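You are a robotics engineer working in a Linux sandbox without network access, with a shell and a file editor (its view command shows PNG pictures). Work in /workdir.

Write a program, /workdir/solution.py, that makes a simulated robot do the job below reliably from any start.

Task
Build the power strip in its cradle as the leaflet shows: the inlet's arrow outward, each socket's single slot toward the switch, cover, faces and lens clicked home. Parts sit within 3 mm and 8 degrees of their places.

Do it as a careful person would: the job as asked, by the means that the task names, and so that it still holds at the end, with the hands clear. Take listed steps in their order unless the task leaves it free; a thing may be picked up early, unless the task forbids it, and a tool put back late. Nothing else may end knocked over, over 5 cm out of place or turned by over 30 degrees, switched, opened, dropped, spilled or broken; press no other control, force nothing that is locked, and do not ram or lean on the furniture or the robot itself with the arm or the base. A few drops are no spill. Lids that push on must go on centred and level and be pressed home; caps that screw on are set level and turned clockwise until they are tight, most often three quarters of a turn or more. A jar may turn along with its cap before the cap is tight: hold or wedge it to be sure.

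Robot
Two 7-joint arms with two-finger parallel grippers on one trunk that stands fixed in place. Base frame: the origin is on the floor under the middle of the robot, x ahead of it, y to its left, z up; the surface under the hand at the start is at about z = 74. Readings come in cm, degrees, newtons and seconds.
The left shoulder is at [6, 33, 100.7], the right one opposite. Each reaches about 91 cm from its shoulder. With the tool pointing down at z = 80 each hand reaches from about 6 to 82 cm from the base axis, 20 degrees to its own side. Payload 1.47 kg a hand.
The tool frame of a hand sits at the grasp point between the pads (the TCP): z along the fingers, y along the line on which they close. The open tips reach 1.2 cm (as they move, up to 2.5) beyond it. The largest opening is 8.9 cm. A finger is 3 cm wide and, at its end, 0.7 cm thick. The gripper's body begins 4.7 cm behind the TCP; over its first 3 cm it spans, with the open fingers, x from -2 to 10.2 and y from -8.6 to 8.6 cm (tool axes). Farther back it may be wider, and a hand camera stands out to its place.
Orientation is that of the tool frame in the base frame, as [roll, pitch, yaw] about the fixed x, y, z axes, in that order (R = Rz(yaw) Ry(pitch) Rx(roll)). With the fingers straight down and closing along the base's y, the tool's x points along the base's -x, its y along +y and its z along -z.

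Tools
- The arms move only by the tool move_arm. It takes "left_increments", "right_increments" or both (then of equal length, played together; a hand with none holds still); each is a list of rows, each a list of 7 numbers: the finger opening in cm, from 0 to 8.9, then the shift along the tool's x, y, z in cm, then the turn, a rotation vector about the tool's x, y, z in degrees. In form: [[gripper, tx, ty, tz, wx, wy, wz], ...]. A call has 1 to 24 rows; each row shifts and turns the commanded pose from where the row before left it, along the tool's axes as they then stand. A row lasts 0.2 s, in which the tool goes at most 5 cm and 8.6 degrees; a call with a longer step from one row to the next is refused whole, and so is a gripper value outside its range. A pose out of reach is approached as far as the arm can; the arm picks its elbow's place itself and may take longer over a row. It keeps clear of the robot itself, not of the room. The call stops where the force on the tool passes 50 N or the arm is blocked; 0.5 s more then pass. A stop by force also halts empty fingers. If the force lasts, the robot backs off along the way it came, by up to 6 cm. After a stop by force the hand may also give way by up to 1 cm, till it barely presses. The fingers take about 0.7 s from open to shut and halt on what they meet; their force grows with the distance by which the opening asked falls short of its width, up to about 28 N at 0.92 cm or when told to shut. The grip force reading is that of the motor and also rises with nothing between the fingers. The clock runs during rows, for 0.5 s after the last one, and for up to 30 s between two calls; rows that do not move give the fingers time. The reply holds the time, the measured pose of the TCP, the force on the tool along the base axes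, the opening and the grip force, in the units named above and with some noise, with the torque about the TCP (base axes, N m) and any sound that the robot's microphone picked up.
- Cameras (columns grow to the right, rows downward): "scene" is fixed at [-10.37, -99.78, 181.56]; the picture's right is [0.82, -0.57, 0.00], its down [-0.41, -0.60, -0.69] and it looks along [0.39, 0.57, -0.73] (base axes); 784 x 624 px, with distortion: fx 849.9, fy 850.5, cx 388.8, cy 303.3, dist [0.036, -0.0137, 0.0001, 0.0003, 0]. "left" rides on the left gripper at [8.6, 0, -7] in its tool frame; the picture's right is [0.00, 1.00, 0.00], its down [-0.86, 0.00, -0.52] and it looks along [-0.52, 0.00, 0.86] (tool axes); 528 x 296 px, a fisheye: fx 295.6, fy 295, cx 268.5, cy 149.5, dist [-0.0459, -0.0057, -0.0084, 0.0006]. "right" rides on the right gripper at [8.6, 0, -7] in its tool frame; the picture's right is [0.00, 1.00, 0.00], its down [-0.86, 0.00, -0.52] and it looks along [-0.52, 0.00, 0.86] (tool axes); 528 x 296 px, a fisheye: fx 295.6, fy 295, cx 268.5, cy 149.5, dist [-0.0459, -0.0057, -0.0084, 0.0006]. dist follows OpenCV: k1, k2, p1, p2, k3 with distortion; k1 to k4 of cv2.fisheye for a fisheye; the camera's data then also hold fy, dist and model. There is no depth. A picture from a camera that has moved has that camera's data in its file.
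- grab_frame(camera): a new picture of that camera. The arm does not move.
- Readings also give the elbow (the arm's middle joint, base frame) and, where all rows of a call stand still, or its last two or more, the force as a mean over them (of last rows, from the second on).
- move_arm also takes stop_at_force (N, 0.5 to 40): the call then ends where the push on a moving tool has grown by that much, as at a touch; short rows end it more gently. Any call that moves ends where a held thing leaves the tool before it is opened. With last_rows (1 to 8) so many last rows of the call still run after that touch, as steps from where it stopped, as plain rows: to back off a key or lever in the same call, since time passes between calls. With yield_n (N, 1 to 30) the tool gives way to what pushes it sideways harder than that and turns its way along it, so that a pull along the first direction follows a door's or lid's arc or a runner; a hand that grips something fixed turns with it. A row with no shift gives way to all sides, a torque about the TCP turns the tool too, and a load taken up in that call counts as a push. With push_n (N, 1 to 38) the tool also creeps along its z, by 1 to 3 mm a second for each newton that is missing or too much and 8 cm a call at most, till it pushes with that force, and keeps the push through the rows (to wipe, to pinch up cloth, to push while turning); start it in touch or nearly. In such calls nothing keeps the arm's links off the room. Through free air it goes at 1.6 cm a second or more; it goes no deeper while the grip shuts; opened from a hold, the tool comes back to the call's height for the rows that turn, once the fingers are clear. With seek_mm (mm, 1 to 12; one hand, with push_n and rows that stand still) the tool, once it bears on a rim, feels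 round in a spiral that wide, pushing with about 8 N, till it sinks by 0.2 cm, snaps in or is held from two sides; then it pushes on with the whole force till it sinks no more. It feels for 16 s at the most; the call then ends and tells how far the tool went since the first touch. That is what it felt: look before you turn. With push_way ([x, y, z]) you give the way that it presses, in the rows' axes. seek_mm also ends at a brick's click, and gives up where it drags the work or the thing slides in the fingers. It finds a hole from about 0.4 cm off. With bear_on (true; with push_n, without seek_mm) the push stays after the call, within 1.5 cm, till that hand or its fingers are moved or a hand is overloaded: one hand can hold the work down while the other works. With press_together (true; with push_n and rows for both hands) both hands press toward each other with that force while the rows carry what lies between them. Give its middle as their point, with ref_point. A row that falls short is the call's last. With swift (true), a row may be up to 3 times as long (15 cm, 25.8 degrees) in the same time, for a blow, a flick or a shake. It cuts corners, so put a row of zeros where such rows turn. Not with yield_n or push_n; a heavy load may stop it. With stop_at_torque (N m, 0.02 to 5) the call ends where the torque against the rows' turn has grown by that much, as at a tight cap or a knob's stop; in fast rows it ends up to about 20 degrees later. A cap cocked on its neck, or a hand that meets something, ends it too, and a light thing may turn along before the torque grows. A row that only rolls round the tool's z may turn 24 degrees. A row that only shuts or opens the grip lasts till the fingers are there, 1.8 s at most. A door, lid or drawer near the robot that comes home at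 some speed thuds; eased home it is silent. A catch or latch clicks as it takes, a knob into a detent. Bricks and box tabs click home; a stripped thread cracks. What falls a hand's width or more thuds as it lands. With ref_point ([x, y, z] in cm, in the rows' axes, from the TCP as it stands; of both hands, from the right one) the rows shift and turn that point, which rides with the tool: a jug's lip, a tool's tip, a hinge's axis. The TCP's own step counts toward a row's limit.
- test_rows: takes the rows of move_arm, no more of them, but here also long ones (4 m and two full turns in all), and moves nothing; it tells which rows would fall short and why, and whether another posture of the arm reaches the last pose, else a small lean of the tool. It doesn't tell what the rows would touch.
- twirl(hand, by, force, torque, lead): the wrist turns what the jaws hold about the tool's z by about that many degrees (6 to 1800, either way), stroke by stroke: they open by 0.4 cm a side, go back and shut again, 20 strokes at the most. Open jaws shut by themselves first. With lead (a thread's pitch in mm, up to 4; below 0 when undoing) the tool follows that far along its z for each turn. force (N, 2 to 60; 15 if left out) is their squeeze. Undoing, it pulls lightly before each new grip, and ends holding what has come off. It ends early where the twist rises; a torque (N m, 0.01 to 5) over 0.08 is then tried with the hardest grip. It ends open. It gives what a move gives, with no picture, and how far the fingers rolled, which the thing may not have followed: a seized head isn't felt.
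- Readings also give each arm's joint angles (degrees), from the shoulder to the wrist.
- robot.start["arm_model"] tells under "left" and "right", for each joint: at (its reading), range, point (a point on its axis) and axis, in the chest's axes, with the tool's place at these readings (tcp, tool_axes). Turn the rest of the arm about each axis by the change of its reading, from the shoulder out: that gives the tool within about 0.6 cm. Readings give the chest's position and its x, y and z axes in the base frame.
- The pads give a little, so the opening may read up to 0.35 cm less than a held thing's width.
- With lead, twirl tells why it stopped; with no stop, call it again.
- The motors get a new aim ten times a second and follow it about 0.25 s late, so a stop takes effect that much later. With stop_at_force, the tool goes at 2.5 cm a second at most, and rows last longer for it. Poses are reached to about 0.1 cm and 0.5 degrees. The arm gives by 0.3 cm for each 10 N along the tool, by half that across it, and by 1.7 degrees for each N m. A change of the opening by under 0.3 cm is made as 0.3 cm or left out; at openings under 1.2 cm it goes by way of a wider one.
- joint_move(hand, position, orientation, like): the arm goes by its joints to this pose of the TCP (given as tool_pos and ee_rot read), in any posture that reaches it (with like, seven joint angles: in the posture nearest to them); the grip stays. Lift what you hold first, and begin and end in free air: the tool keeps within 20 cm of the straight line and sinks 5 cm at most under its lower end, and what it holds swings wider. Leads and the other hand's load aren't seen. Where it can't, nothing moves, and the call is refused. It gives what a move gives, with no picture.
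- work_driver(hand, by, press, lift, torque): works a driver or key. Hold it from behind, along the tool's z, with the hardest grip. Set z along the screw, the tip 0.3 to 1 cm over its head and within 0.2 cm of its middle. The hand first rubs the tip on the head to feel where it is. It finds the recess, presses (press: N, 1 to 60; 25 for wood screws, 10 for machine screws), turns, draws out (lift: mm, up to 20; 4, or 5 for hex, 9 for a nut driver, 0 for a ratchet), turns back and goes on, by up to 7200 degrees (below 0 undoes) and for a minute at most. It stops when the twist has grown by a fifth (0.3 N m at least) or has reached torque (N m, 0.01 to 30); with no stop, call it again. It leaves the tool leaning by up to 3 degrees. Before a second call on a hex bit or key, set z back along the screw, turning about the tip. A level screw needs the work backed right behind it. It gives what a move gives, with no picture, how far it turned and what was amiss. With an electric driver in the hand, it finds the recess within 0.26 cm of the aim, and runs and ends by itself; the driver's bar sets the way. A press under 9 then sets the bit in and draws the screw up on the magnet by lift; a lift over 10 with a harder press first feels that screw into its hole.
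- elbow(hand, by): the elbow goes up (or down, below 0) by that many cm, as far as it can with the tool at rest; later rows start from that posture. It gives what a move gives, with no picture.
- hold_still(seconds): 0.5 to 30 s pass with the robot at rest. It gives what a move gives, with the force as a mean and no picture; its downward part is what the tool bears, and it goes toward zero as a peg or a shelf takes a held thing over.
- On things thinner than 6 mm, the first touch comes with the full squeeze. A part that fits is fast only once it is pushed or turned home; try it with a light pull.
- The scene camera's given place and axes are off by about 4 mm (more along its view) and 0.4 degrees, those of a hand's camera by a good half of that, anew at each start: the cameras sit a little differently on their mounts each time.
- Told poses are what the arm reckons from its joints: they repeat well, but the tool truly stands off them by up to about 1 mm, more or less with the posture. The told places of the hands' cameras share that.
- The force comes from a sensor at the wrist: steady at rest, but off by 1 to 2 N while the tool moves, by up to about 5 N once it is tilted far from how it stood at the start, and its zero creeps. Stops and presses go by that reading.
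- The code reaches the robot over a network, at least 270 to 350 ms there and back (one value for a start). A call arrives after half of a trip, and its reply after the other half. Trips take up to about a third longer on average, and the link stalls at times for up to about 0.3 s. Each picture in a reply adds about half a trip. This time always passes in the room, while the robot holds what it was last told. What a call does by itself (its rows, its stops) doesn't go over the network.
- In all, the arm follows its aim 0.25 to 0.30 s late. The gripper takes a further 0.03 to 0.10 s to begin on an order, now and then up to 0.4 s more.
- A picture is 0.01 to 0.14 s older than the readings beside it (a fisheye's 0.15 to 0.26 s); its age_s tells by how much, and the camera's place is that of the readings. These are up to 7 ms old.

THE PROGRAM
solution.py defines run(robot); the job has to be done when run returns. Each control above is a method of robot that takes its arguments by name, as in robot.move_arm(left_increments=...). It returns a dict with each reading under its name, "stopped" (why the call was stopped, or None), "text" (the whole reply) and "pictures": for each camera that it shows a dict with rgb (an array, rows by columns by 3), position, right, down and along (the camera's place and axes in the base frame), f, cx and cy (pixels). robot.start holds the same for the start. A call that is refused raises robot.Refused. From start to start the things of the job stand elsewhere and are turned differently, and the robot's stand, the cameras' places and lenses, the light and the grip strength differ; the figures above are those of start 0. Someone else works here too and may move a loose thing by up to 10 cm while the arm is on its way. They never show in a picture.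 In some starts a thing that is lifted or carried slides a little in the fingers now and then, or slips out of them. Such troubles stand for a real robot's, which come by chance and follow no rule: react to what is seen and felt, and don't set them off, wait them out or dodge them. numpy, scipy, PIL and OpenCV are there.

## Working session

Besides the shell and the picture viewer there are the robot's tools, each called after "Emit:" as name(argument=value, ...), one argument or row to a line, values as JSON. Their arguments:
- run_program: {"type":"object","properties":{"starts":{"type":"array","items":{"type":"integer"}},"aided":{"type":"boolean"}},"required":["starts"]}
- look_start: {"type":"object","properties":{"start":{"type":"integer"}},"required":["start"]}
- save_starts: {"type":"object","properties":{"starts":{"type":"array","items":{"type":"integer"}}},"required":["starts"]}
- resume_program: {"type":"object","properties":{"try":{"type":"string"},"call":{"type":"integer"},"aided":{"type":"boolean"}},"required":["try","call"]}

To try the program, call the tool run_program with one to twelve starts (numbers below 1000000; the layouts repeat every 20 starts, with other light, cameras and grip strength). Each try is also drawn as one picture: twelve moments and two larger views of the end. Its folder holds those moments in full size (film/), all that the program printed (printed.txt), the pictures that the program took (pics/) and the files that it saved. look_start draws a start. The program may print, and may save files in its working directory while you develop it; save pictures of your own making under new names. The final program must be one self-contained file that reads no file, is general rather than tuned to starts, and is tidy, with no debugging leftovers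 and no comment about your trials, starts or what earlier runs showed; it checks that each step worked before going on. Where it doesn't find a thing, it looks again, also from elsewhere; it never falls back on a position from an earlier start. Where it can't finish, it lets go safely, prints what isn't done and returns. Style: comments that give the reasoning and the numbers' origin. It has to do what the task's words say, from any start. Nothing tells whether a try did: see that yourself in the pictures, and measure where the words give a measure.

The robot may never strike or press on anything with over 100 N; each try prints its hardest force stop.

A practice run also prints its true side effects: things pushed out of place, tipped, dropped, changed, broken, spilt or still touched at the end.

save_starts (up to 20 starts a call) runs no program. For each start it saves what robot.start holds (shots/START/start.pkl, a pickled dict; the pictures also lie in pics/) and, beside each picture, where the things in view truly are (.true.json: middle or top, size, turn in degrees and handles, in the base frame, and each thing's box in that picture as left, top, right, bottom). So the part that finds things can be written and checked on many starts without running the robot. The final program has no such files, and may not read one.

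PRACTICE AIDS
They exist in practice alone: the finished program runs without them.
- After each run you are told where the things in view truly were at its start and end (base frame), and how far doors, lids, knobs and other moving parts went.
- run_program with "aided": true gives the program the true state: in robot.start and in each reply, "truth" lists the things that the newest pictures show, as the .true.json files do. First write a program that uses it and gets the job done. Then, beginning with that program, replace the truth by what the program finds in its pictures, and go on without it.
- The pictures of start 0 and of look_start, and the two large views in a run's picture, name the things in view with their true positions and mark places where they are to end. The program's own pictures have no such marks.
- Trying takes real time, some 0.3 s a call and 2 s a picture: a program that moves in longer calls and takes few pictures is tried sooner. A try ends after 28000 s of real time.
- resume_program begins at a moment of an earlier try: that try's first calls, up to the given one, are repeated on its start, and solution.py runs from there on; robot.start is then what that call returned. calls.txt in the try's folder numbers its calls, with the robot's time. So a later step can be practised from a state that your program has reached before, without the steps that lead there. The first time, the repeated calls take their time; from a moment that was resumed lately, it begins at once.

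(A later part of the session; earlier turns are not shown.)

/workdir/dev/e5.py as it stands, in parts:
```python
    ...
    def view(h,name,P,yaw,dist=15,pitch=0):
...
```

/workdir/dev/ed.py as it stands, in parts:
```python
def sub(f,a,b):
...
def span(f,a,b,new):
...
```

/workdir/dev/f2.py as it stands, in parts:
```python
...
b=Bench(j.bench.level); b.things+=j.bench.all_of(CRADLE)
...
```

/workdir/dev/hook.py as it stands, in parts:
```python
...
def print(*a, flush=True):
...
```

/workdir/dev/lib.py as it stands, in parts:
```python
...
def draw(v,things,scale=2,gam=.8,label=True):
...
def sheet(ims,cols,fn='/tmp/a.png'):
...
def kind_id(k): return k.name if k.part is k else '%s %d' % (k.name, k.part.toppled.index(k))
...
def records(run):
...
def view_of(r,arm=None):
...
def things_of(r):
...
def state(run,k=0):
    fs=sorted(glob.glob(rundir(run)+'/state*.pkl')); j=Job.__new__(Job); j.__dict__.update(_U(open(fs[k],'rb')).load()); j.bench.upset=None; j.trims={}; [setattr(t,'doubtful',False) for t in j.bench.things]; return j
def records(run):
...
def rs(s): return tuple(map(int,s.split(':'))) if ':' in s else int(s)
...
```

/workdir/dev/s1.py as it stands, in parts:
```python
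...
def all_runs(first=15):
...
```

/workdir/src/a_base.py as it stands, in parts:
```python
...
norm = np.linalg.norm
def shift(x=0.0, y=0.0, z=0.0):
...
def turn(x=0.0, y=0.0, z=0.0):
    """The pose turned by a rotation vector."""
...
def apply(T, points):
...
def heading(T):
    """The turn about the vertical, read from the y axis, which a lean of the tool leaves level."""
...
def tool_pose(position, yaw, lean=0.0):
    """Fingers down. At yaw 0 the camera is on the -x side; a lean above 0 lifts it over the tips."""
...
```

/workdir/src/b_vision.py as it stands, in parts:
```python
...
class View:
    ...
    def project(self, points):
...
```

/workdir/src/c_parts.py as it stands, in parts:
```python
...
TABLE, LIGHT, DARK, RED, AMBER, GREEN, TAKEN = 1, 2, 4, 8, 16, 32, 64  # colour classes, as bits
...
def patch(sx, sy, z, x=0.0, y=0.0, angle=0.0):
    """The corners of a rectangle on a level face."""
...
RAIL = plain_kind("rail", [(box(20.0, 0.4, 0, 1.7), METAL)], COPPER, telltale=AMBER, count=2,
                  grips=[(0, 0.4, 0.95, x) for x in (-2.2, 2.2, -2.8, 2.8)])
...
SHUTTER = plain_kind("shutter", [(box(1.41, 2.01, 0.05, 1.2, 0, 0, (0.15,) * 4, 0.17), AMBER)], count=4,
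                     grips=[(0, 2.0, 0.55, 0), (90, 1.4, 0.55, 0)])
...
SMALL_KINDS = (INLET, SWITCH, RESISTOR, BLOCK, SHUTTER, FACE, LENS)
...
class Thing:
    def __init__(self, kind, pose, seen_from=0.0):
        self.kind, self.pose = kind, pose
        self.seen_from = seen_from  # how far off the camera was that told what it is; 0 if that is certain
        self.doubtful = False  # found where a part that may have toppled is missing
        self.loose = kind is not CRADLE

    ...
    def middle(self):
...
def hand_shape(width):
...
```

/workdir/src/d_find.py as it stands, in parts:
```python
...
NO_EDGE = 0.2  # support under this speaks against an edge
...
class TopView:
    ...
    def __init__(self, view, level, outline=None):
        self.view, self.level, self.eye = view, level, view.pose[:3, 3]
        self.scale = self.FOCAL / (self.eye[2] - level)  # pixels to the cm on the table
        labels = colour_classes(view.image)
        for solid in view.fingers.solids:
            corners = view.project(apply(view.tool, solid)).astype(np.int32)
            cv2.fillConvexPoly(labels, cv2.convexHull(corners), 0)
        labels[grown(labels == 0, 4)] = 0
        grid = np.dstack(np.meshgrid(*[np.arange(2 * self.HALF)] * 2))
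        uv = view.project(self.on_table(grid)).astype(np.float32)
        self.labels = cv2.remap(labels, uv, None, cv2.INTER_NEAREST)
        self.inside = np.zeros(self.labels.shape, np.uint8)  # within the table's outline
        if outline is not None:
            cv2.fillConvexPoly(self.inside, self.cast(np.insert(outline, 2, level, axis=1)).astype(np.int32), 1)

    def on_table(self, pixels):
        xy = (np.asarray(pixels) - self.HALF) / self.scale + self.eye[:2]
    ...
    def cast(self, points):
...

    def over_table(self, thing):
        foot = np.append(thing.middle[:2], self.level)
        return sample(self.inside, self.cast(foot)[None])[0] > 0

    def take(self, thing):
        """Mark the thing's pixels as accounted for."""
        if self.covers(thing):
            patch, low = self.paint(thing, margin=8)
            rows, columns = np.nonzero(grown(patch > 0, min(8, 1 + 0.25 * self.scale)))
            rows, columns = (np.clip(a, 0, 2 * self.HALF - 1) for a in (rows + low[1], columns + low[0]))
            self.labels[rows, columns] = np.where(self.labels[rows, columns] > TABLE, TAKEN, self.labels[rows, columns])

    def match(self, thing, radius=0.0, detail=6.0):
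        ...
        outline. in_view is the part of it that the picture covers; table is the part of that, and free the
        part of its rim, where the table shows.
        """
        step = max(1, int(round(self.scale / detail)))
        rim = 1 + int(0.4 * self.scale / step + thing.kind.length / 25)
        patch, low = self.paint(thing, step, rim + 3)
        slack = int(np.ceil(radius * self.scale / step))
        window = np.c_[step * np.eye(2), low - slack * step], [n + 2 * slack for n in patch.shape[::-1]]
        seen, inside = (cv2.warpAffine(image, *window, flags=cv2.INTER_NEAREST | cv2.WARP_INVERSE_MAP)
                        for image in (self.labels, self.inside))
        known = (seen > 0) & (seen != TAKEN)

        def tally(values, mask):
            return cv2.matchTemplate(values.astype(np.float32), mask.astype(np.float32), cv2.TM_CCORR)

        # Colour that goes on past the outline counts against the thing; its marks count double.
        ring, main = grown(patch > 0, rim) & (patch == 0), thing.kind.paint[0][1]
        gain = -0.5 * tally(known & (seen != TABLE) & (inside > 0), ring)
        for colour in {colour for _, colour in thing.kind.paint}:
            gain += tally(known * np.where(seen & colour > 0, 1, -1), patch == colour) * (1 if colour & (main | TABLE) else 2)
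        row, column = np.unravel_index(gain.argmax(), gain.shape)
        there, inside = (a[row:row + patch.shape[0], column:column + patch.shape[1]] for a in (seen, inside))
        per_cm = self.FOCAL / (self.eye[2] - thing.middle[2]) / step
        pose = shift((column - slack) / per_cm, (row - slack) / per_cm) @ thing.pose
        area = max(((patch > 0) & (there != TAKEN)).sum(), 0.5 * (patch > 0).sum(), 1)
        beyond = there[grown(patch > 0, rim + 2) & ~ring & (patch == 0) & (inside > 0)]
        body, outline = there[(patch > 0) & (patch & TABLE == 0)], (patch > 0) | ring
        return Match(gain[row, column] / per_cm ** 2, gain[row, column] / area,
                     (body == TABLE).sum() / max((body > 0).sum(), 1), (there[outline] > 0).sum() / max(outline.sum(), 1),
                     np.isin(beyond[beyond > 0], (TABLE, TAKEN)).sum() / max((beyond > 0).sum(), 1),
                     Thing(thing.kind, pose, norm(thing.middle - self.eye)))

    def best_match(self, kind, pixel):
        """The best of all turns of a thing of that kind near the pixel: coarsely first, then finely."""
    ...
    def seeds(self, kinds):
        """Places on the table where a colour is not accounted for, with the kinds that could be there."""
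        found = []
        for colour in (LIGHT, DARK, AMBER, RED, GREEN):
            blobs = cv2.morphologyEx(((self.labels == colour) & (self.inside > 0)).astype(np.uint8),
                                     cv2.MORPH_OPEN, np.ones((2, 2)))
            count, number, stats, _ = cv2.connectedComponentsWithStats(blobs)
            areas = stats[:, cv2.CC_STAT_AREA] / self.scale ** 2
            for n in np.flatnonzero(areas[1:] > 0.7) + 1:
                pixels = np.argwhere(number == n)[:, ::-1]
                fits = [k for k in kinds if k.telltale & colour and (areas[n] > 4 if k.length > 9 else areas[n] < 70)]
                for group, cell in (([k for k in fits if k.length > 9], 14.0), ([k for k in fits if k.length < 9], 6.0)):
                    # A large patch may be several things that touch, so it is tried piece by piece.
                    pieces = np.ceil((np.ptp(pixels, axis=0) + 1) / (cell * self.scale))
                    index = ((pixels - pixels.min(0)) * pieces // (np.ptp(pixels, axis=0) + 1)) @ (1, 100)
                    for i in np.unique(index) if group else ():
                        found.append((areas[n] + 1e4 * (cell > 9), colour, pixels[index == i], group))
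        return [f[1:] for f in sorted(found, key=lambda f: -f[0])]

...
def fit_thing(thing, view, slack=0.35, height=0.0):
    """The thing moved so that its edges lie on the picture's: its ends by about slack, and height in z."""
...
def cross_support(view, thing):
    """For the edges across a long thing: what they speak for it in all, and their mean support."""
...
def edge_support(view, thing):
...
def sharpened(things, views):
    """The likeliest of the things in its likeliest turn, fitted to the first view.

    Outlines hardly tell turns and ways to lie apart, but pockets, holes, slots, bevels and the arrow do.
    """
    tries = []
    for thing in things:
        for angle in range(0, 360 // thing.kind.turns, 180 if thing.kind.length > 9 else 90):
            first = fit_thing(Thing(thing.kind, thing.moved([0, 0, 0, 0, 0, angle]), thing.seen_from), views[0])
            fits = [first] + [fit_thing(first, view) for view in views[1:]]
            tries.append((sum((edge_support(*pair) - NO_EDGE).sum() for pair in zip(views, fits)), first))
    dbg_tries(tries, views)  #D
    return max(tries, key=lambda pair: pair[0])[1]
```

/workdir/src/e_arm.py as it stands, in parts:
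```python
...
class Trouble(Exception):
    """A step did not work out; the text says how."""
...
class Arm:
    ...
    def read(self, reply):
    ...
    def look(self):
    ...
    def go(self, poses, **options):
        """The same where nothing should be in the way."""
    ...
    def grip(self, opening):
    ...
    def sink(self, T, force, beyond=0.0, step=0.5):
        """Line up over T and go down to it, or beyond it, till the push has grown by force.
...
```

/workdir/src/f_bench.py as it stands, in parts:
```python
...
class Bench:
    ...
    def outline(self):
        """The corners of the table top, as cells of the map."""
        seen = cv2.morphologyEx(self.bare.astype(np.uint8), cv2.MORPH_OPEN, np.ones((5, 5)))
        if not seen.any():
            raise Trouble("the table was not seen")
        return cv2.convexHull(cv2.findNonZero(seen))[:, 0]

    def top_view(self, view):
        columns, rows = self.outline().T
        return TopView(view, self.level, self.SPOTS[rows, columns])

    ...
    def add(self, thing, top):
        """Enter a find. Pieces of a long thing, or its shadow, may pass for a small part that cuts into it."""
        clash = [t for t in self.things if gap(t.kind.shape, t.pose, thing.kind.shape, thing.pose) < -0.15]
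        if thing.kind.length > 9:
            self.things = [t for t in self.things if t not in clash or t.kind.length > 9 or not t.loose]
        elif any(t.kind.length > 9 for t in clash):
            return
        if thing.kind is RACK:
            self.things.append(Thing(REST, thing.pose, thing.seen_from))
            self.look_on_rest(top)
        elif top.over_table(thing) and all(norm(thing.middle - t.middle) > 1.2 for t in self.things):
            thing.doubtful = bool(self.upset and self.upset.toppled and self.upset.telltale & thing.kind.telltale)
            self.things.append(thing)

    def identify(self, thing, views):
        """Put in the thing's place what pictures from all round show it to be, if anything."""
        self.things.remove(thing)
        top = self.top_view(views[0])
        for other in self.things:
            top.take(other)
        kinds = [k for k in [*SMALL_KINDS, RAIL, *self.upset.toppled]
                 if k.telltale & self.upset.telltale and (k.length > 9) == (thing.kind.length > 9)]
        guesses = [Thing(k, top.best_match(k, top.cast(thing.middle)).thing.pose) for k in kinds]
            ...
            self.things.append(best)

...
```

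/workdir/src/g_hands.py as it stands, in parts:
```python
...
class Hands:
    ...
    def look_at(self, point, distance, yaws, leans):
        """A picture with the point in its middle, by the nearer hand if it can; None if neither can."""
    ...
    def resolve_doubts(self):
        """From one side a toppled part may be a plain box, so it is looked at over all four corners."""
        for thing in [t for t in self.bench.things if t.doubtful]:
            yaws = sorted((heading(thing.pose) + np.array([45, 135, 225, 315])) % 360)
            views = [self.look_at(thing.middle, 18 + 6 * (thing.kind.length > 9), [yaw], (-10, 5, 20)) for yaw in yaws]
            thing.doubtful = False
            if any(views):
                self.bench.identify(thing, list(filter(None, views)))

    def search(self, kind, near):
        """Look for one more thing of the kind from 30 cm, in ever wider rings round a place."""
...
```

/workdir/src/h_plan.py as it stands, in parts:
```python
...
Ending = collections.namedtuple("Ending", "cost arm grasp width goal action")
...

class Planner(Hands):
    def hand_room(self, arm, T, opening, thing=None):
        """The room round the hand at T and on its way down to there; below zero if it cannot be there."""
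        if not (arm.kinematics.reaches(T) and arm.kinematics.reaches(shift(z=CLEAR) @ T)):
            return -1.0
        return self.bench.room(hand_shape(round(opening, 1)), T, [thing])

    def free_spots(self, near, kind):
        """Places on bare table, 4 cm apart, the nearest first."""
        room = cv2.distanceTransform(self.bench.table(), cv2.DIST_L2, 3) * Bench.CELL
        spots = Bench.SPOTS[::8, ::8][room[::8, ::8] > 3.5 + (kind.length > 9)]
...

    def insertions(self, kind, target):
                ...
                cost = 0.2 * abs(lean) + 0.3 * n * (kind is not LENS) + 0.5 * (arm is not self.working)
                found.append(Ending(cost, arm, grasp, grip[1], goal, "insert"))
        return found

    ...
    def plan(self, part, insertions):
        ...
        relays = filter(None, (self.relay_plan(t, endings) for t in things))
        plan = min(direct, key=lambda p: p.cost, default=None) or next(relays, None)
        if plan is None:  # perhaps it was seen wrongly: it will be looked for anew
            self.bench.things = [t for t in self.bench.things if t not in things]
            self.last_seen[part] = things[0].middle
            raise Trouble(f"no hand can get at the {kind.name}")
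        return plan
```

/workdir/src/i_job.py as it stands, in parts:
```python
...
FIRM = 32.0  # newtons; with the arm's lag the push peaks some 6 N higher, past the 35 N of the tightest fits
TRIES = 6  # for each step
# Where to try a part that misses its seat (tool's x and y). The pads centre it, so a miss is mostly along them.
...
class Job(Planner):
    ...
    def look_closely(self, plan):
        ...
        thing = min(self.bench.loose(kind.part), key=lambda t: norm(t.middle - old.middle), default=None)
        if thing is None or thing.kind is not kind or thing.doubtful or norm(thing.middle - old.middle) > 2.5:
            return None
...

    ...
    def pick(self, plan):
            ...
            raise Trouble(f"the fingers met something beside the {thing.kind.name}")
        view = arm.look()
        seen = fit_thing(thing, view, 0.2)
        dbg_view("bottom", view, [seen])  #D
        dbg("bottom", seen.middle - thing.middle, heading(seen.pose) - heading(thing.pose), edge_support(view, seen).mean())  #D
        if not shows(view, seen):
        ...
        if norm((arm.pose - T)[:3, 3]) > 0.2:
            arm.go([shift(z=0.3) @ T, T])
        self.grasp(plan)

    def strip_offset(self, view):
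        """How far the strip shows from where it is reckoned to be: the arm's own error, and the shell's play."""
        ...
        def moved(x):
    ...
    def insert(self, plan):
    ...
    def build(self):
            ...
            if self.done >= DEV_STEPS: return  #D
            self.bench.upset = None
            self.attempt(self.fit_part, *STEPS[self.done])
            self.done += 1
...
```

```bash
cd /workdir && cat dev/ed.py && cat > /tmp/e1.py <<'E'
exec(open('/workdir/dev/ed.py').read())
sub('d_find.py','''        self.inside = np.zeros(self.labels.shape, np.uint8)  # within the table's outline
        if outline is not None:
            cv2.fillConvexPoly(self.inside, self.cast(np.insert(outline, 2, level, axis=1)).astype(np.int32), 1)
''','''        self.inside = np.zeros(self.labels.shape, np.uint8)  # within the table's outline
        if outline is not None:  # the floor, and the table's wooden rim, have colours of the kit
            cv2.fillConvexPoly(self.inside, self.cast(np.insert(outline, 2, level, axis=1)).astype(np.int32), 1)
            self.labels[(self.inside == 0) & (self.labels > TABLE)] = TAKEN
''')
sub('d_find.py','''        seen, inside = (cv2.warpAffine(image, *window, flags=cv2.INTER_NEAREST | cv2.WARP_INVERSE_MAP)
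                        for image in (self.labels, self.inside))
''','''        seen = cv2.warpAffine(self.labels, *window, flags=cv2.INTER_NEAREST | cv2.WARP_INVERSE_MAP)
''')
sub('d_find.py',"tally(known & (seen != TABLE) & (inside > 0), ring)","tally(known & (seen != TABLE), ring)")
sub('d_find.py',"there, inside = (a[row:row + patch.shape[0], column:column + patch.shape[1]] for a in (seen, inside))","there = seen[row:row + patch.shape[0], column:column + patch.shape[1]]")
sub('d_find.py',"& ~ring & (patch == 0) & (inside > 0)]","& ~ring & (patch == 0)]")
sub('d_find.py','''            blobs = cv2.morphologyEx(((self.labels == colour) & (self.inside > 0)).astype(np.uint8),
                                     cv2.MORPH_OPEN, np.ones((2, 2)))
''','''            blobs = cv2.morphologyEx((self.labels == colour).astype(np.uint8), cv2.MORPH_OPEN, np.ones((2, 2)))
''')
sub('f_bench.py','''        """The corners of the table top, as cells of the map."""
        seen = cv2.morphologyEx(self.bare.astype(np.uint8), cv2.MORPH_OPEN, np.ones((5, 5)))
''','''        """The corners of the table top, drawn in by a cell, as cells of the map."""
        seen = cv2.dilate(cv2.erode(self.bare.astype(np.uint8), np.ones((5, 5))), np.ones((3, 3)))
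''')
sub('c_parts.py',"self.doubtful = False  # found where a part that may have toppled is missing","self.might_be = None  # the kind of part, missing and perhaps toppled, that it could be mistaken for")
sub('f_bench.py','''            thing.doubtful = bool(self.upset and self.upset.toppled and self.upset.telltale & thing.kind.telltale)
''','''            if self.upset and self.upset.toppled and self.upset.telltale & thing.kind.telltale:
                thing.might_be = self.upset
''')
sub('f_bench.py','''        kinds = [k for k in [*SMALL_KINDS, RAIL, *self.upset.toppled]
                 if k.telltale & self.upset.telltale and''','''        kinds = [k for k in [*SMALL_KINDS, RAIL, *thing.might_be.toppled]
                 if k.telltale & thing.might_be.telltale and''')
sub('g_hands.py',"if t.doubtful]","if t.might_be]")
sub('g_hands.py','''            thing.doubtful = False
            if any(views):
                self.bench.identify(thing, list(filter(None, views)))
''','''            if any(views):
                self.bench.identify(thing, list(filter(None, views)))
            thing.might_be = None
''')
sub('i_job.py',"or thing.doubtful or","or thing.might_be or")
E
python3 /tmp/e1.py; sed -i "s/setattr(t,'doubtful',False)/setattr(t,'might_be',None)/" dev/lib.py; OMP_NUM_THREADS=1 python3 dev/f3.py 20:19 93 rail 55.7 -53; cat dev/s1.py
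```

```text
def sub(f,a,b):
    f='/workdir/'+f; s=open(f).read(); assert s.count(a)==1,(f,a,s.count(a)); open(f,'w').write(s.replace(a,b))
def span(f,a,b,new):
    f='/workdir/'+f; s=open(f).read(); i=s.index(a); j=s.index(b,i) if b else len(s); open(f,'w').write(s[:i]+new+s[j:])
    rail [34.75  3.26] [28.21  8.42 74.87] 90 [20.4  1.   0.   1.   0. ]
    toppled rail 0 [34.75  3.26] [28.07  8.42 74.22] 90 [41.72  0.99  0.    1.    0.  ]
    rail [37.61 12.85] [28.15  8.37 74.87] 96 [15.56  0.95  0.    1.    0.  ]
    toppled rail 0 [37.61 12.85] [28.52  8.37 74.22] 90 [37.76  1.    0.    1.    0.  ]
  FIND shutter [33.46 -0.8  74.65] 127 0.43
  FIND shutter [34.54  2.83 74.65] 127 0.28
  FIND shutter [35.02  4.36 74.65] 116 0.28
  FIND shutter [35.75  6.71 74.65] 116 0.26
  FIND shutter [37.68 13.36 74.65] 127 0.28
  FIND shutter [38.77 16.77 74.65] 116 0.39
  FIND shutter [40.2  -0.76 74.65] 127 0.61
[('rail', array([ 55.3 , -57.15,  75.27]))]
# re-run the stock-taking on recorded survey views and compare with the truth
exec(open('/workdir/dev/lib.py').read())
import multiprocessing as mp
def truth(start):
    out={}
    for f in glob.glob('/workdir/shots/%d/pics/*.true.json'%(start%20)):
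        for t in json.load(open(f))['things']: out[t['name'],tuple(t['centre'])]=t
    return list(out.values())
def survey_views(run):
    R=records(run); first=[]; 
    for r in R:
        if r['tag']=='note': first.append(r)
        else: break
    second=[r for r in R if r['tag']=='note'][len(first):2*len(first)]
    return first,second
def one(run):
    first,second=survey_views(run); j=state(run); out=[]
    for recs,level,keep in ((first,74.0,[]),(second,j.bench.level,j.bench.all_of(CRADLE))):
        t0=time.process_time(); b=Bench(level); b.things+=keep
        for r in recs: b.note_table(view_of(r))
        for r in recs: b.note(view_of(r))
        b.mark_stands(); tr=truth(run[1]); msg=[]
        for k in (CRADLE,SHELL,COVER,RAIL)+SMALL_KINDS:
            if len(b.all_of(k))!=k.count: msg.append('%s x%d %s'%(k.name,len(b.all_of(k)),[t.middle[:2].round() for t in b.all_of(k)]))
        for t in tr:
            k=NAMES.get(t['name'])
            if k:
                m=min(b.all_of(k),key=lambda u:norm(u.middle-t['centre']),default=None)
                if m is None or norm((m.middle-t['centre'])[:2])>1.0: msg.append('miss %s %s'%(k.name,t['centre'][:2]))
                elif abs(wrap((heading(m.pose)-t['yaw'])*k.turns))/k.turns>8: msg.append('yaw %s %.0f'%(k.name,wrap(heading(m.pose)-t['yaw'])))
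        out.append('%s %.0fs stands %d: %s'%(run,time.process_time()-t0,len(b.stands),msg))
    return '\n'.join(out)
def all_runs(first=15):
    return [(int(d[-len(d.split('/')[-1]):][:3]),int(d.split('start')[1])) for d in sorted(glob.glob('/workdir/runs/*')) if int(d.split('/')[-1][:3])>=first and glob.glob(d+'/state*')]
if __name__=='__main__':
    def dbg(*a): pass
    cv2.setNumThreads(1)
    with mp.Pool(2) as p:
        for s in p.imap(one,all_runs(int(sys.argv[1]))): print(s,flush=True)Traceback (most recent call last):
  File "/tmp/e1.py", line 2, in <module>
    sub('d_find.py','''        self.inside = np.zeros(self.labels.shape, np.uint8)  # within the table's outline
    ~~~^^^^^^^^^^^^^^^^^^^^^^^^^^^^^^^^^^^^^^^^^^^^^^^^^^^^^^^^^^^^^^^^^^^^^^^^^^^^^^^^^^^^^^^^^^^^^^^^^^^^^^^^^
            if outline is not None:
            ^^^^^^^^^^^^^^^^^^^^^^^
    ...<4 lines>...
                self.labels[(self.inside == 0) & (self.labels > TABLE)] = TAKEN
                ^^^^^^^^^^^^^^^^^^^^^^^^^^^^^^^^^^^^^^^^^^^^^^^^^^^^^^^^^^^^^^^
    ''')
    ^^^^
  File "<string>", line 2, in sub
FileNotFoundError: [Errno 2] No such file or directory: '/workdir/d_find.py'
```

```bash
cd /workdir && sed -i "s#f='/workdir/'+f;#f='/workdir/'+(f if '/' in f else 'src/'+f);#" dev/ed.py && python3 /tmp/e1.py; OMP_NUM_THREADS=1 python3 dev/f3.py 20:19 93 rail 55.7 -53; time OMP_NUM_THREADS=1 python3 dev/s1.py 19 | cut -c1-200
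```

```text
    rail [34.75  3.26] [28.21  4.88 74.87] 96 [0. 0. 0. 1. 1.]
    toppled rail 0 [34.75  3.26] [36.12  7.91 74.22] 74 [31.42  0.88  0.    1.    1.  ]
  FIND toppled rail [36.12  7.98 74.22] 202 0.88
  FIND shutter [40.2  -0.76 74.65] 127 0.61
[('rail', array([ 55.3 , -57.15,  75.27])), ('toppled rail', array([36.12,  7.98, 74.22]))]
(19, 10) 8s stands 1: []
(19, 10) 6s stands 1: []
(19, 11) 8s stands 1: []
(19, 11) 5s stands 1: []
(19, 12) 6s stands 1: []
(19, 12) 5s stands 1: []
(19, 13) 11s stands 1: ['miss shell [31.7, -17.5]']
(19, 13) 9s stands 1: []
(19, 14) 6s stands 1: []
(19, 14) 5s stands 1: []
(19, 15) 7s stands 1: []
(19, 15) 6s stands 1: []
(19, 16) 18s stands 1: []
(19, 16) 10s stands 1: ['yaw shutter -167']
(19, 7) 6s stands 1: []
(19, 7) 5s stands 1: []
(19, 8) 17s stands 1: ['resistor x0 []', 'miss resistor [25.3, 9.4]']
(19, 8) 14s stands 1: []
(19, 9) 11s stands 1: []
(19, 9) 7s stands 1: []
(20, 17) 6s stands 1: []
(20, 17) 6s stands 1: []
(20, 18) 7s stands 1: []
(20, 18) 6s stands 1: []
(20, 19) 11s stands 1: ['yaw shutter -159']
(20, 19) 7s stands 1: []
real	1m51.898s
user	3m30.244s
sys	0m3.853s
```

```bash
cd /workdir && OMP_NUM_THREADS=1 python3 dev/f2.py 19:8 25.3 9.4 first | head -30; OMP_NUM_THREADS=1 python3 dev/f2.py 19:13 31.7 -17.5 first | head -30; cat > /tmp/t.py <<'E'
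__name__='x'
exec(open('/workdir/dev/s1.py').read())
for run in all_runs(15):
    j=state(run); b=j.bench; c,r=b.outline().T; P=b.SPOTS[r,c].astype(np.float32)
    d=[(min(cv2.pointPolygonTest(P,tuple(map(float,p[:2])),True) for p in apply(t.pose,np.vstack(t.kind.shape.solids))),cv2.pointPolygonTest(P,tuple(map(float,t.middle[:2])),True),t.kind.name) for t in b.things]
    m=min(d); print(run,'%.1f %.1f %s'%m,end=' | ')
E
OMP_NUM_THREADS=1 python3 /tmp/t.py
```

```text
6 [ 40.49  27.01 119.95]
    switch [26.65 10.21 76.2 ] [-7.61 -0.8   0.67  1.    0.99]
    resistor [25.9   9.35 74.5 ] [0.06 0.03 0.   1.   0.93]
8 [ 47.22  27.07 122.03]
10 [ 67.21  27.07 121.95]
13 [ 40.45 -41.94 120.1 ]
    resistor [25.03 10.64 74.5 ] [0.26 0.08 0.   1.   0.77]
15 [ 47.22 -41.97 121.98]
    resistor [25.04 10.25 74.5 ] [-0.4  -0.13  0.13  1.    0.63]
17 [ 67.19 -42.03 121.88]
gone shutter [51.28 17.   74.62] (np.float64(-2.8143623250162313), np.float64(-0.5041322314049587), np.float64(0.512396694214876), np.float64(1.0), np.float64(0.6935483870967742))
19 [ 67.26  -9.95 122.04]
21 [ 47.23  -9.95 121.99]
23 [ 40.48  -9.96 120.06]
    switch [26.48  8.27 76.2 ] [-4.75 -0.49  0.52  1.    0.97]
    resistor [25.52  9.8  74.5 ] [0.79 0.3  0.02 1.   0.95]
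6 [ 40.48  26.98 119.97]
    cradle [ 30.85 -20.12  74.72] [115.02   0.33   0.28   0.83   1.  ]
    shell [ 32.33 -17.05  74.92] [170.14   0.9    0.01   0.95   1.  ]
    cover [ 32.64 -17.44  75.55] [76.89  0.36  0.04  0.87  1.  ]
  FIND shell [ 32.5  -16.9   74.92] 1194 0.71
8 [ 47.12  26.97 121.91]
    cover [ 29.63 -19.59  75.55] [20.23  0.17  0.21  0.83  0.99]
10 [ 67.08  27.1  122.  ]
13 [ 40.35 -41.95 120.09]
    socket face [ 30.97 -17.32  74.74] [2.51 0.22 0.   1.   0.96]
    socket face [ 30.87 -16.28  74.74] [2.19 0.19 0.01 1.   0.95]
15 [ 47.13 -41.93 122.06]
17 [ 67.13 -42.03 122.13]
19 [ 67.32  -9.9  121.87]
21 [ 47.07  -9.97 122.  ]
    socket face [ 30.78 -18.34  74.74] [2.52 0.24 0.02 1.   0.95]
    socket face [ 30.87 -15.22  74.74] [2.35 0.22 0.01 1.   0.96]
23 [ 40.36  -9.95 120.06]
    socket face [ 30.99 -20.19  74.74] [2.42 0.23 0.   1.   0.96]
(15, 0) 0.2 3.8 shell | (16, 1) 1.3 2.5 inlet | (16, 2) -0.5 2.2 socket face | (16, 3) 2.0 3.2 switch | (17, 1) 1.3 2.5 inlet | (17, 2) -1.2 -0.1 shutter | (17, 3) 2.0 3.1 switch | (17, 4) -0.2 0.6 lens | (17, 5) -0.1 1.6 contact block | (17, 6) 0.8 1.6 lens | (18, 7) -1.4 1.2 socket face | (18, 8) 2.8 3.9 resistor | (18, 9) 1.9 3.8 contact block | (19, 10) -1.1 1.5 socket face | (19, 11) 1.2 5.6 shell | (19, 12) 0.4 2.9 socket face | (19, 13) 0.8 2.0 shutter | (19, 14) 0.1 5.6 shell | (19, 15) -1.6 6.4 shell | (19, 16) 0.4 2.2 inlet | (19, 7) -1.1 1.5 socket face | (19, 8) 2.8 3.9 resistor | (19, 9) 1.9 3.8 contact block | (20, 17) 1.5 6.9 shell | (20, 18) 0.6 2.1 switch | (20, 19) -0.1 5.6 shell | 
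```

```bash
cd /workdir && cat > /tmp/t.py <<'E'
__name__='x'
exec(open('/workdir/dev/s1.py').read())
ims=[]
for run in [(17,2),(17,4),(18,7),(19,15),(19,8),(19,13)]:
    j=state(run); b=j.bench; im=np.dstack([b.bare*60,b.bare*100,b.bare*160]).astype(np.uint8)
    im=cv2.resize(im,None,fx=2,fy=2,interpolation=0)
    cv2.polylines(im,[b.outline()*2+1],True,(255,255,0),1)
    for t in b.things:
        f=(apply(t.pose,np.vstack(t.kind.shape.solids))[:,:2]-b.SPOTS[0,0])[:,::-1]*4+1
        cv2.polylines(im,[cv2.convexHull(f.round().astype(np.int32))],True,(255,0,255),1)
    ims.append(im[50:420,60:720][::-1,::-1].copy())
sheet(ims,2)
E
OMP_NUM_THREADS=1 python3 /tmp/t.py
```

```text
(no output)
```

View /tmp/a.png

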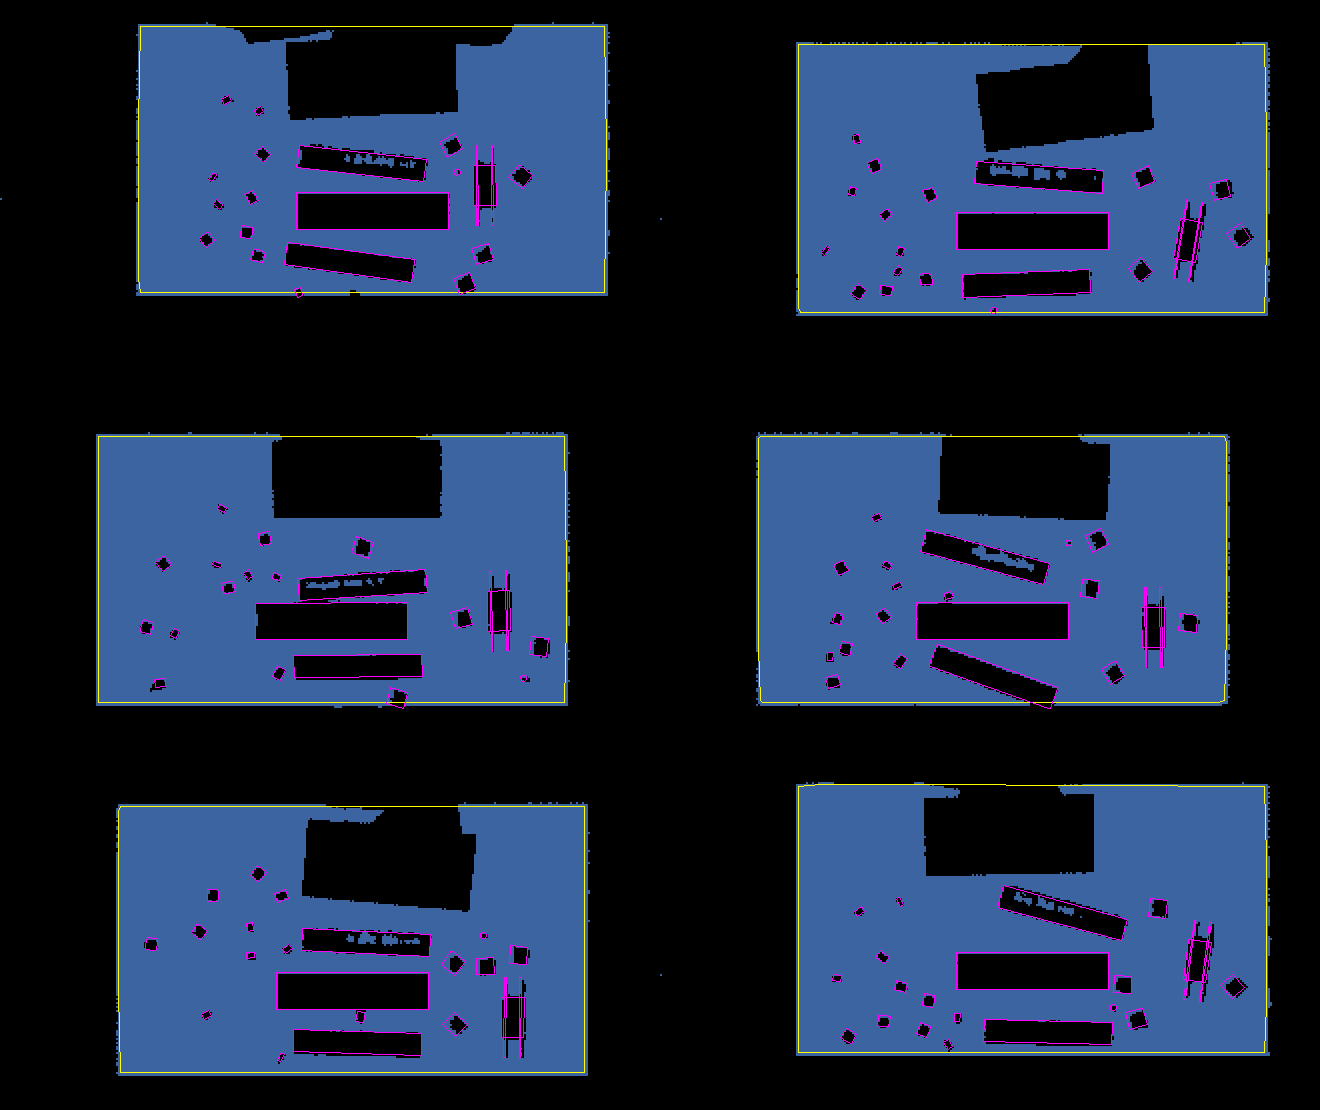

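```bash
cd /workdir && cat > /tmp/e1.py <<'E'
exec(open('/workdir/dev/ed.py').read())
sub('d_find.py','''        self.inside = np.zeros(self.labels.shape, np.uint8)  # within the table's outline
        if outline is not None:  # the floor, and the table's wooden rim, have colours of the kit
            cv2.fillConvexPoly(self.inside, self.cast(np.insert(outline, 2, level, axis=1)).astype(np.int32), 1)
            self.labels[(self.inside == 0) & (self.labels > TABLE)] = TAKEN
''','''        if outline is not None:  # beyond it, the floor and the table's wooden rim have colours of the kit
            inside = np.zeros(self.labels.shape, np.uint8)
            cv2.fillConvexPoly(inside, self.cast(np.insert(outline, 2, level, axis=1)).astype(np.int32), 1)
            self.labels[(inside == 0) & (self.labels & (LIGHT | DARK | AMBER) > 0)] = TAKEN
''')
span('d_find.py','    def over_table','    def take','')
sub('f_bench.py','''        """The corners of the table top, drawn in by a cell, as cells of the map."""
        seen = cv2.dilate(cv2.erode(self.bare.astype(np.uint8), np.ones((5, 5))), np.ones((3, 3)))
''','''        """The corners of the table top, as cells of the map."""
        seen = cv2.morphologyEx(self.bare.astype(np.uint8), cv2.MORPH_OPEN, np.ones((5, 5)))
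''')
sub('f_bench.py','''    def top_view(self, view):''','''    def over_table(self, thing):
        """A small part may lie half on the table's rim; a long thing found there is the rim itself."""
        row, column = (thing.middle[:2] - self.SPOTS[0, 0]) / self.CELL
        inward = cv2.pointPolygonTest(self.outline(), (column, row), True) * self.CELL
        return inward > (1.0 if thing.kind.length > 9 else -1.2)

    def top_view(self, view):''')
sub('f_bench.py','top.over_table(thing)','self.over_table(thing)')
E
python3 /tmp/e1.py; OMP_NUM_THREADS=1 python3 dev/f3.py 20:19 93 rail 55.7 -53; time OMP_NUM_THREADS=1 python3 dev/s1.py 15 | grep -v ': \[\]' | cut -c1-200
```

```text
    rail [34.75  3.26] [28.21  4.88 74.87] 96 [0. 0. 0. 1. 1.]
    toppled rail 0 [34.75  3.26] [36.12  7.91 74.22] 74 [31.42  0.88  0.    1.    1.  ]
  FIND toppled rail [36.12  7.98 74.22] 202 0.88
  FIND shutter [40.2  -0.76 74.65] 127 0.61
[('rail', array([ 55.3 , -57.15,  75.27])), ('toppled rail', array([36.12,  7.98, 74.22]))]
(16, 2) 7s stands 1: ['yaw shutter 17']
(16, 2) 5s stands 1: ['yaw shutter 133']
(16, 3) 11s stands 1: ['shell x0 []', 'miss shell [26.0, -27.6]']
(16, 3) 9s stands 1: ['shell x0 []', 'resistor x0 []', 'miss shell [26.0, -27.6]', 'miss resistor [28.5, 2.5]', 'yaw shutter -18']
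(17, 2) 11s stands 1: ['yaw switch -9', 'yaw shutter -9']
(17, 3) 18s stands 1: ['yaw shutter -165']
(17, 4) 12s stands 1: ['resistor x0 []', 'miss resistor [41.9, 38.3]', 'miss shutter [69.7, 30.5]']
(17, 5) 12s stands 1: ['yaw contact block -89']
(17, 5) 7s stands 1: ['yaw contact block -89']
(17, 6) 7s stands 1: ['yaw shutter -171']
(18, 8) 20s stands 1: ['socket face x5 [array([ 33., -34.]), array([ 20., -36.]), array([ 49., -33.]), array([ 48., -41.]), array([ 51., -50.])]']
(19, 13) 15s stands 1: ['miss shell [31.7, -17.5]']
(19, 16) 11s stands 1: ['yaw shutter -167']
(19, 8) 20s stands 1: ['resistor x0 []', 'miss resistor [25.3, 9.4]']
(20, 19) 13s stands 1: ['yaw shutter -159']
real	4m23.845s
user	8m31.360s
sys	0m5.617s
```

```bash
cd /workdir && cat > /tmp/t.py <<'E'
exec(open('/workdir/dev/lib.py').read())
R=records((20,18)); ims=[]
for call in (504,512,595,645):
    rr=[r for r in R if r['call']==call and r['tag']=='identify']; t=things_of(rr[0])[0]
    views=[view_of(r) for r in rr]
    for v in (views*2)[:4]:
        c=v.project(t.middle).astype(int); ims.append(cv2.resize(v.rgb[c[1]-32:c[1]+32,c[0]-32:c[0]+32],None,fx=4,fy=4,interpolation=cv2.INTER_CUBIC))
    out=[]
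    for k in (SHUTTER,SHUTTER.toppled[2]):
        first=fit_thing(Thing(k,t.pose),views[0]); fits=[fit_thing(first,v) for v in views]
        s=np.concatenate([edge_support(v,f) for v,f in zip(views,fits)]); out.append((len(s),s.mean().round(3)))
    print(call,out)
sheet(ims,4)
E
OMP_NUM_THREADS=1 python3 /tmp/t.py
```

```text
504 [(441, np.float64(0.874)), (306, np.float64(0.911))]
512 [(442, np.float64(0.813)), (306, np.float64(0.91))]
595 [(588, np.float64(0.882)), (408, np.float64(0.918))]
645 [(588, np.float64(0.756)), (408, np.float64(0.908))]
```

View /tmp/a.png

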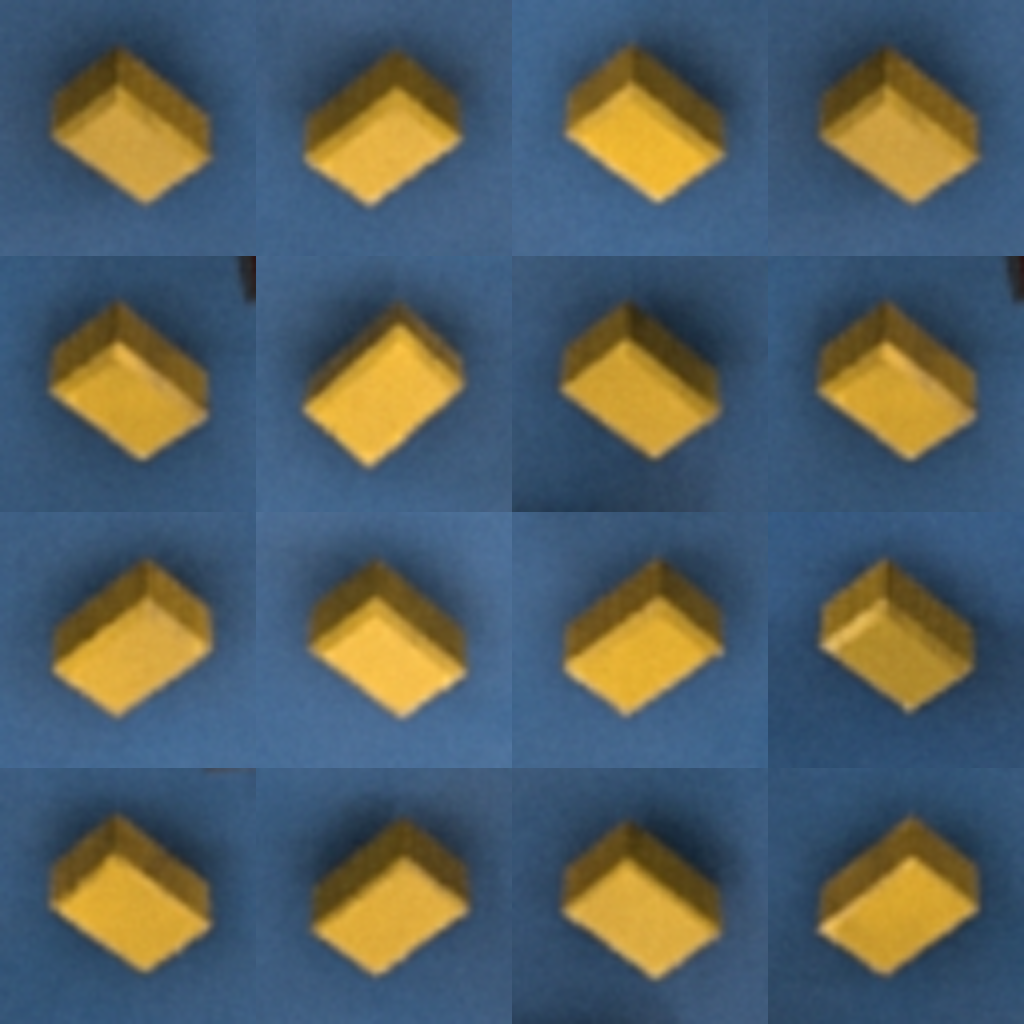

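```bash
cd /workdir && cat > dev/i1.py <<'E'
# i1.py RUN:START : replay identifications; prints the two best for several edge costs
exec(open('/workdir/dev/lib.py').read())
import multiprocessing as mp
run=rs(sys.argv[1]); R=records(run); j=state(run,0)
def one(call):
    rr=[r for r in R if r['call']==call and r['tag']=='identify']; t=things_of(rr[0])[0]; views=[view_of(r) for r in rr]
    part=t.kind.part
    if part is RAIL: return ''
    top=j.bench.top_view(views[0]); rows=[]
    for k in [part]+part.toppled:
        g=Thing(k,top.best_match(k,top.cast(t.middle)).thing.pose)
        for a in range(0,360//k.turns,90):
            first=fit_thing(Thing(k,g.moved([0,0,0,0,0,a])),views[0]); fits=[first]+[fit_thing(first,v) for v in views[1:]]
            s=np.concatenate([edge_support(v,f) for v,f in zip(views,fits)]); rows.append((kind_id(k).replace('toppled ','t.').replace('socket ','').replace('contact ','')+'/%.0f'%heading(first.pose),s.sum(),len(s)))
    out='%d '%call
    for c in (.2,.5):
        b=sorted(rows,key=lambda r:-(r[1]-c*r[2]))[:2]; out+=' | '+', '.join('%s %.0f'%(r[0],r[1]-c*r[2]) for r in b)
    return out
cv2.setNumThreads(1)
with mp.Pool(2) as p:
    for s in p.imap(one,sorted({r['call'] for r in R if r['tag']=='identify'})):
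        if s: print(s,flush=True)
E
OMP_NUM_THREADS=1 python3 dev/i1.py 20:18; grep -h -E "TROUBLE.*slipped" runs/01[5-9]*/log.txt runs/020*/log.txt /dev/null -H | sed 's/runs.//; s/.log.txt//; s/TROUBLE the//; s/slipped.*//' | tr '\n' ';'; grep -h "slipped" runs/*/printed.txt | sort | uniq -c
```

```text
208  | block/46 575, t.block 2/46 253 | block/46 195, t.block 2/46 -6
218  | block/-2 565, t.block 2/-1 240 | block/-2 185, t.block 2/-1 -19
229  | t.inlet 0/128 426, t.inlet 2/127 384 | t.inlet 0/128 168, t.inlet 2/127 126
267  | t.inlet 4/-101 320, t.inlet 4/81 320 | t.inlet 4/-101 83, t.inlet 4/81 82
302  | t.inlet 2/-53 432, t.inlet 0/-53 384 | t.inlet 2/-53 174, t.inlet 0/-53 126
340  | inlet/-99 463, t.inlet 4/80 376 | inlet/-99 185, t.inlet 4/80 138
366  | t.switch 1/-109 396, t.switch 1/71 323 | t.switch 1/-109 138, t.switch 1/71 62
390  | block/125 388, t.block 2/125 182 | block/125 102, t.block 2/125 -12
399  | switch/168 623, t.switch 2/167 299 | switch/168 294, t.switch 2/167 24
429  | t.block 1/-64 336, t.block 1/117 178 | t.block 1/-64 123, t.block 1/117 -58
458  | block/152 592, t.block 2/151 264 | block/152 212, t.block 2/151 5
482  | t.shutter 1/-91 286, t.shutter 1/91 255 | t.shutter 1/-91 144, t.shutter 1/91 116
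504  | shutter/53 298, t.shutter 2/53 218 | shutter/53 166, t.shutter 2/53 126
512  | shutter/21 271, t.shutter 2/21 217 | shutter/21 139, t.shutter 2/21 125
560  | t.shutter 0/119 268, t.shutter 0/-62 237 | t.shutter 0/119 127, t.shutter 0/-62 95
595  | shutter/127 401, t.shutter 2/127 293 | shutter/127 225, t.shutter 2/127 171
620  | t.shutter 1/-86 273, t.shutter 1/98 230 | t.shutter 1/-86 130, t.shutter 1/98 91
645  | shutter/24 327, t.shutter 2/24 289 | t.shutter 2/24 167, shutter/24 151
683  | t.face 0/-90 632, t.face 2/-90 523 | t.face 0/-90 265, t.face 2/-90 156
707  | t.face 4/-94 585, t.face 4/86 585 | t.face 4/-94 202, t.face 4/86 202
733  | face/89 798, face/-91 571 | face/89 452, face/-91 226
774  | t.face 3/88 697, t.face 1/88 591 | t.face 3/88 317, t.face 1/88 211
798  | face/115 784, face/-65 562 | face/115 438, face/-65 217
813  | t.face 4/29 559, t.face 4/-151 558 | t.face 4/29 176, t.face 4/-151 176
841  | face/87 792, face/-93 569 | face/87 446, face/-93 224
879  | t.face 2/-90 612, t.face 0/-90 506 | t.face 2/-90 245, t.face 0/-90 139
904  | face/-95 796, face/85 574 | face/-95 450, face/85 229
018_start8:[82]  shell ;019_start14:[164]  resistor ;019_start14:[316]  cover ;019_start15:[416]  socket face ;019_start8:[115]  rail ;020_start17:[71]  shell ;      1 real 1120 cpu 54 steps 20 ['[416] TROUBLE the socket face slipped out of the fingers']
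      1 real 1222 cpu 78 steps 20 ['[115] TROUBLE the rail slipped out of the fingers', '[122] TROUBLE there is no free way for the right hand', '[136] TROUBLE there is no free way for the right hand', '[196] TROUBLE there is no free way for the right hand']
      1 real 1366 cpu 106 steps 6 ['[82] TROUBLE the shell slipped out of the fingers', '[282] TROUBLE the right hand was stopped: the arm fell short', '[432] TROUBLE the contact block could not be fitted', '[481] TROUBLE the contact block could not be fitted', '[530] TROUBLE the contact block could not be fitted', '[579] TROUBLE the contact block could not be fitted', '[628] TROUBLE the contact block could not be fitted', '[677] TROUBLE the contact block could not be fitted']
      1 real 494 cpu 29 steps 2 ['[71] TROUBLE the shell slipped out of the fingers', '[102] TROUBLE the right hand was stopped: the arm fell short', '[130] TROUBLE the rail is not between the fingers', "AttributeError: 'NoneType' object has no attribute 'toppled'"]
      1 real 914 cpu 45 steps 20 ['[164] TROUBLE the resistor slipped out of the fingers', '[316] TROUBLE the cover slipped out of the fingers']
```

```bash
cd /workdir && cat > /tmp/e1.py <<'E'
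exec(open('/workdir/dev/ed.py').read())
sub('d_find.py','''    Outlines hardly tell turns and ways to lie apart, but pockets, holes, slots, bevels and the arrow do.
    """
    tries = []
''','''    Outlines hardly tell turns and ways to lie apart, but pockets, holes, slots, bevels and the arrow do.
    Pictures from several sides are taken close by, where a true edge is plain and more is asked of it.
    """
    tries, least = [], NO_EDGE if len(views) == 1 else 0.5
''')
sub('d_find.py',"(edge_support(*pair) - NO_EDGE)","(edge_support(*pair) - least)")
sub('g_hands.py',"self.look_at(thing.middle, 18 + 6 * (thing.kind.length > 9), [yaw], (-10, 5, 20))","self.look_at(thing.middle, 16 + 8 * (thing.kind.length > 9), [yaw], (-10, 5, 20))")
sub('i_job.py','''        view = arm.look()
        seen = fit_thing(thing, view, 0.2)
''','''        view = arm.look()
        view.screens += [(hand_shape(round(giver.width, 1)), giver.pose) for giver in self.arms if giver.load]
        seen = fit_thing(thing, view, 0.2)
''')
sub('i_job.py','''            arm.go([shift(z=0.3) @ T, T])
''','''            arm.go([shift(z=0.3) @ T, T])
        if thing.kind.size[2] < 0.6:  # so flat that the fingertips have to be on the table
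            arm.sink(T, 3.0, beyond=0.4, step=0.1)
''')
sub('h_plan.py','''class Planner(Hands):
''','''class Planner(Hands):
    def __init__(self, robot):
        super().__init__(robot)
        self.tried = []  # the plans begun in the present step

    def shunned(self, alike):
        """The cost of trying yet again what has been tried twice."""
        return 2.0 * max(0, sum(map(alike, self.tried)) - 1)

''')
sub('h_plan.py','''                found.append(Ending(cost, arm, grasp, grip[1], goal, "insert"))
''','''                cost += self.shunned(lambda old: old.arm is arm and np.allclose(old.grasp, grasp))
                found.append(Ending(cost, arm, grasp, grip[1], goal, "insert"))
''')
sub('h_plan.py','''        plan = min(direct, key=lambda p: p.cost, default=None) or next(relays, None)
''','''        plan = min(direct, key=lambda p: p.cost + self.shunned(lambda old: norm(old.thing.middle - p.thing.middle) < 2),
                   default=None) or next(relays, None)
''')
sub('h_plan.py','''            raise Trouble(f"no hand can get at the {kind.name}")
''','''            raise Trouble(f"no hand can get at the {kind.name}")
        self.tried.append(plan)
''')
sub('i_job.py',"            self.bench.upset = None\n","            self.bench.upset, self.tried = None, []\n")
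sub('i_job.py',"TRIES = 6 ","TRIES = 8 ")
E
python3 /tmp/e1.py; sed -i 's/j.trims={};/j.trims={}; j.tried=[];/' dev/lib.py; cat > /tmp/t.py <<'E'
exec(open('/workdir/dev/lib.py').read())
R=records((20,17)); r=[r for r in R if r['call']==128][0]; v=view_of(r); t=things_of(r)[0]
print(cross_support(v,t))
G=tool_pose((43.59,7.92,90.06),180)@turn(x=90)
v.screens+=[(hand_shape(1.7),G)]
t=fit_thing(t,v,.2); print(cross_support(v,t),t.middle); sheet([draw(v,[t])],1)
E
python3 /tmp/t.py
```

```text
(np.float64(1.7862566620148008), np.float64(0.2893128331007401))
(np.float64(2.944504089389246), np.float64(0.3963002726259497)) [36.01 10.68 90.08]
```

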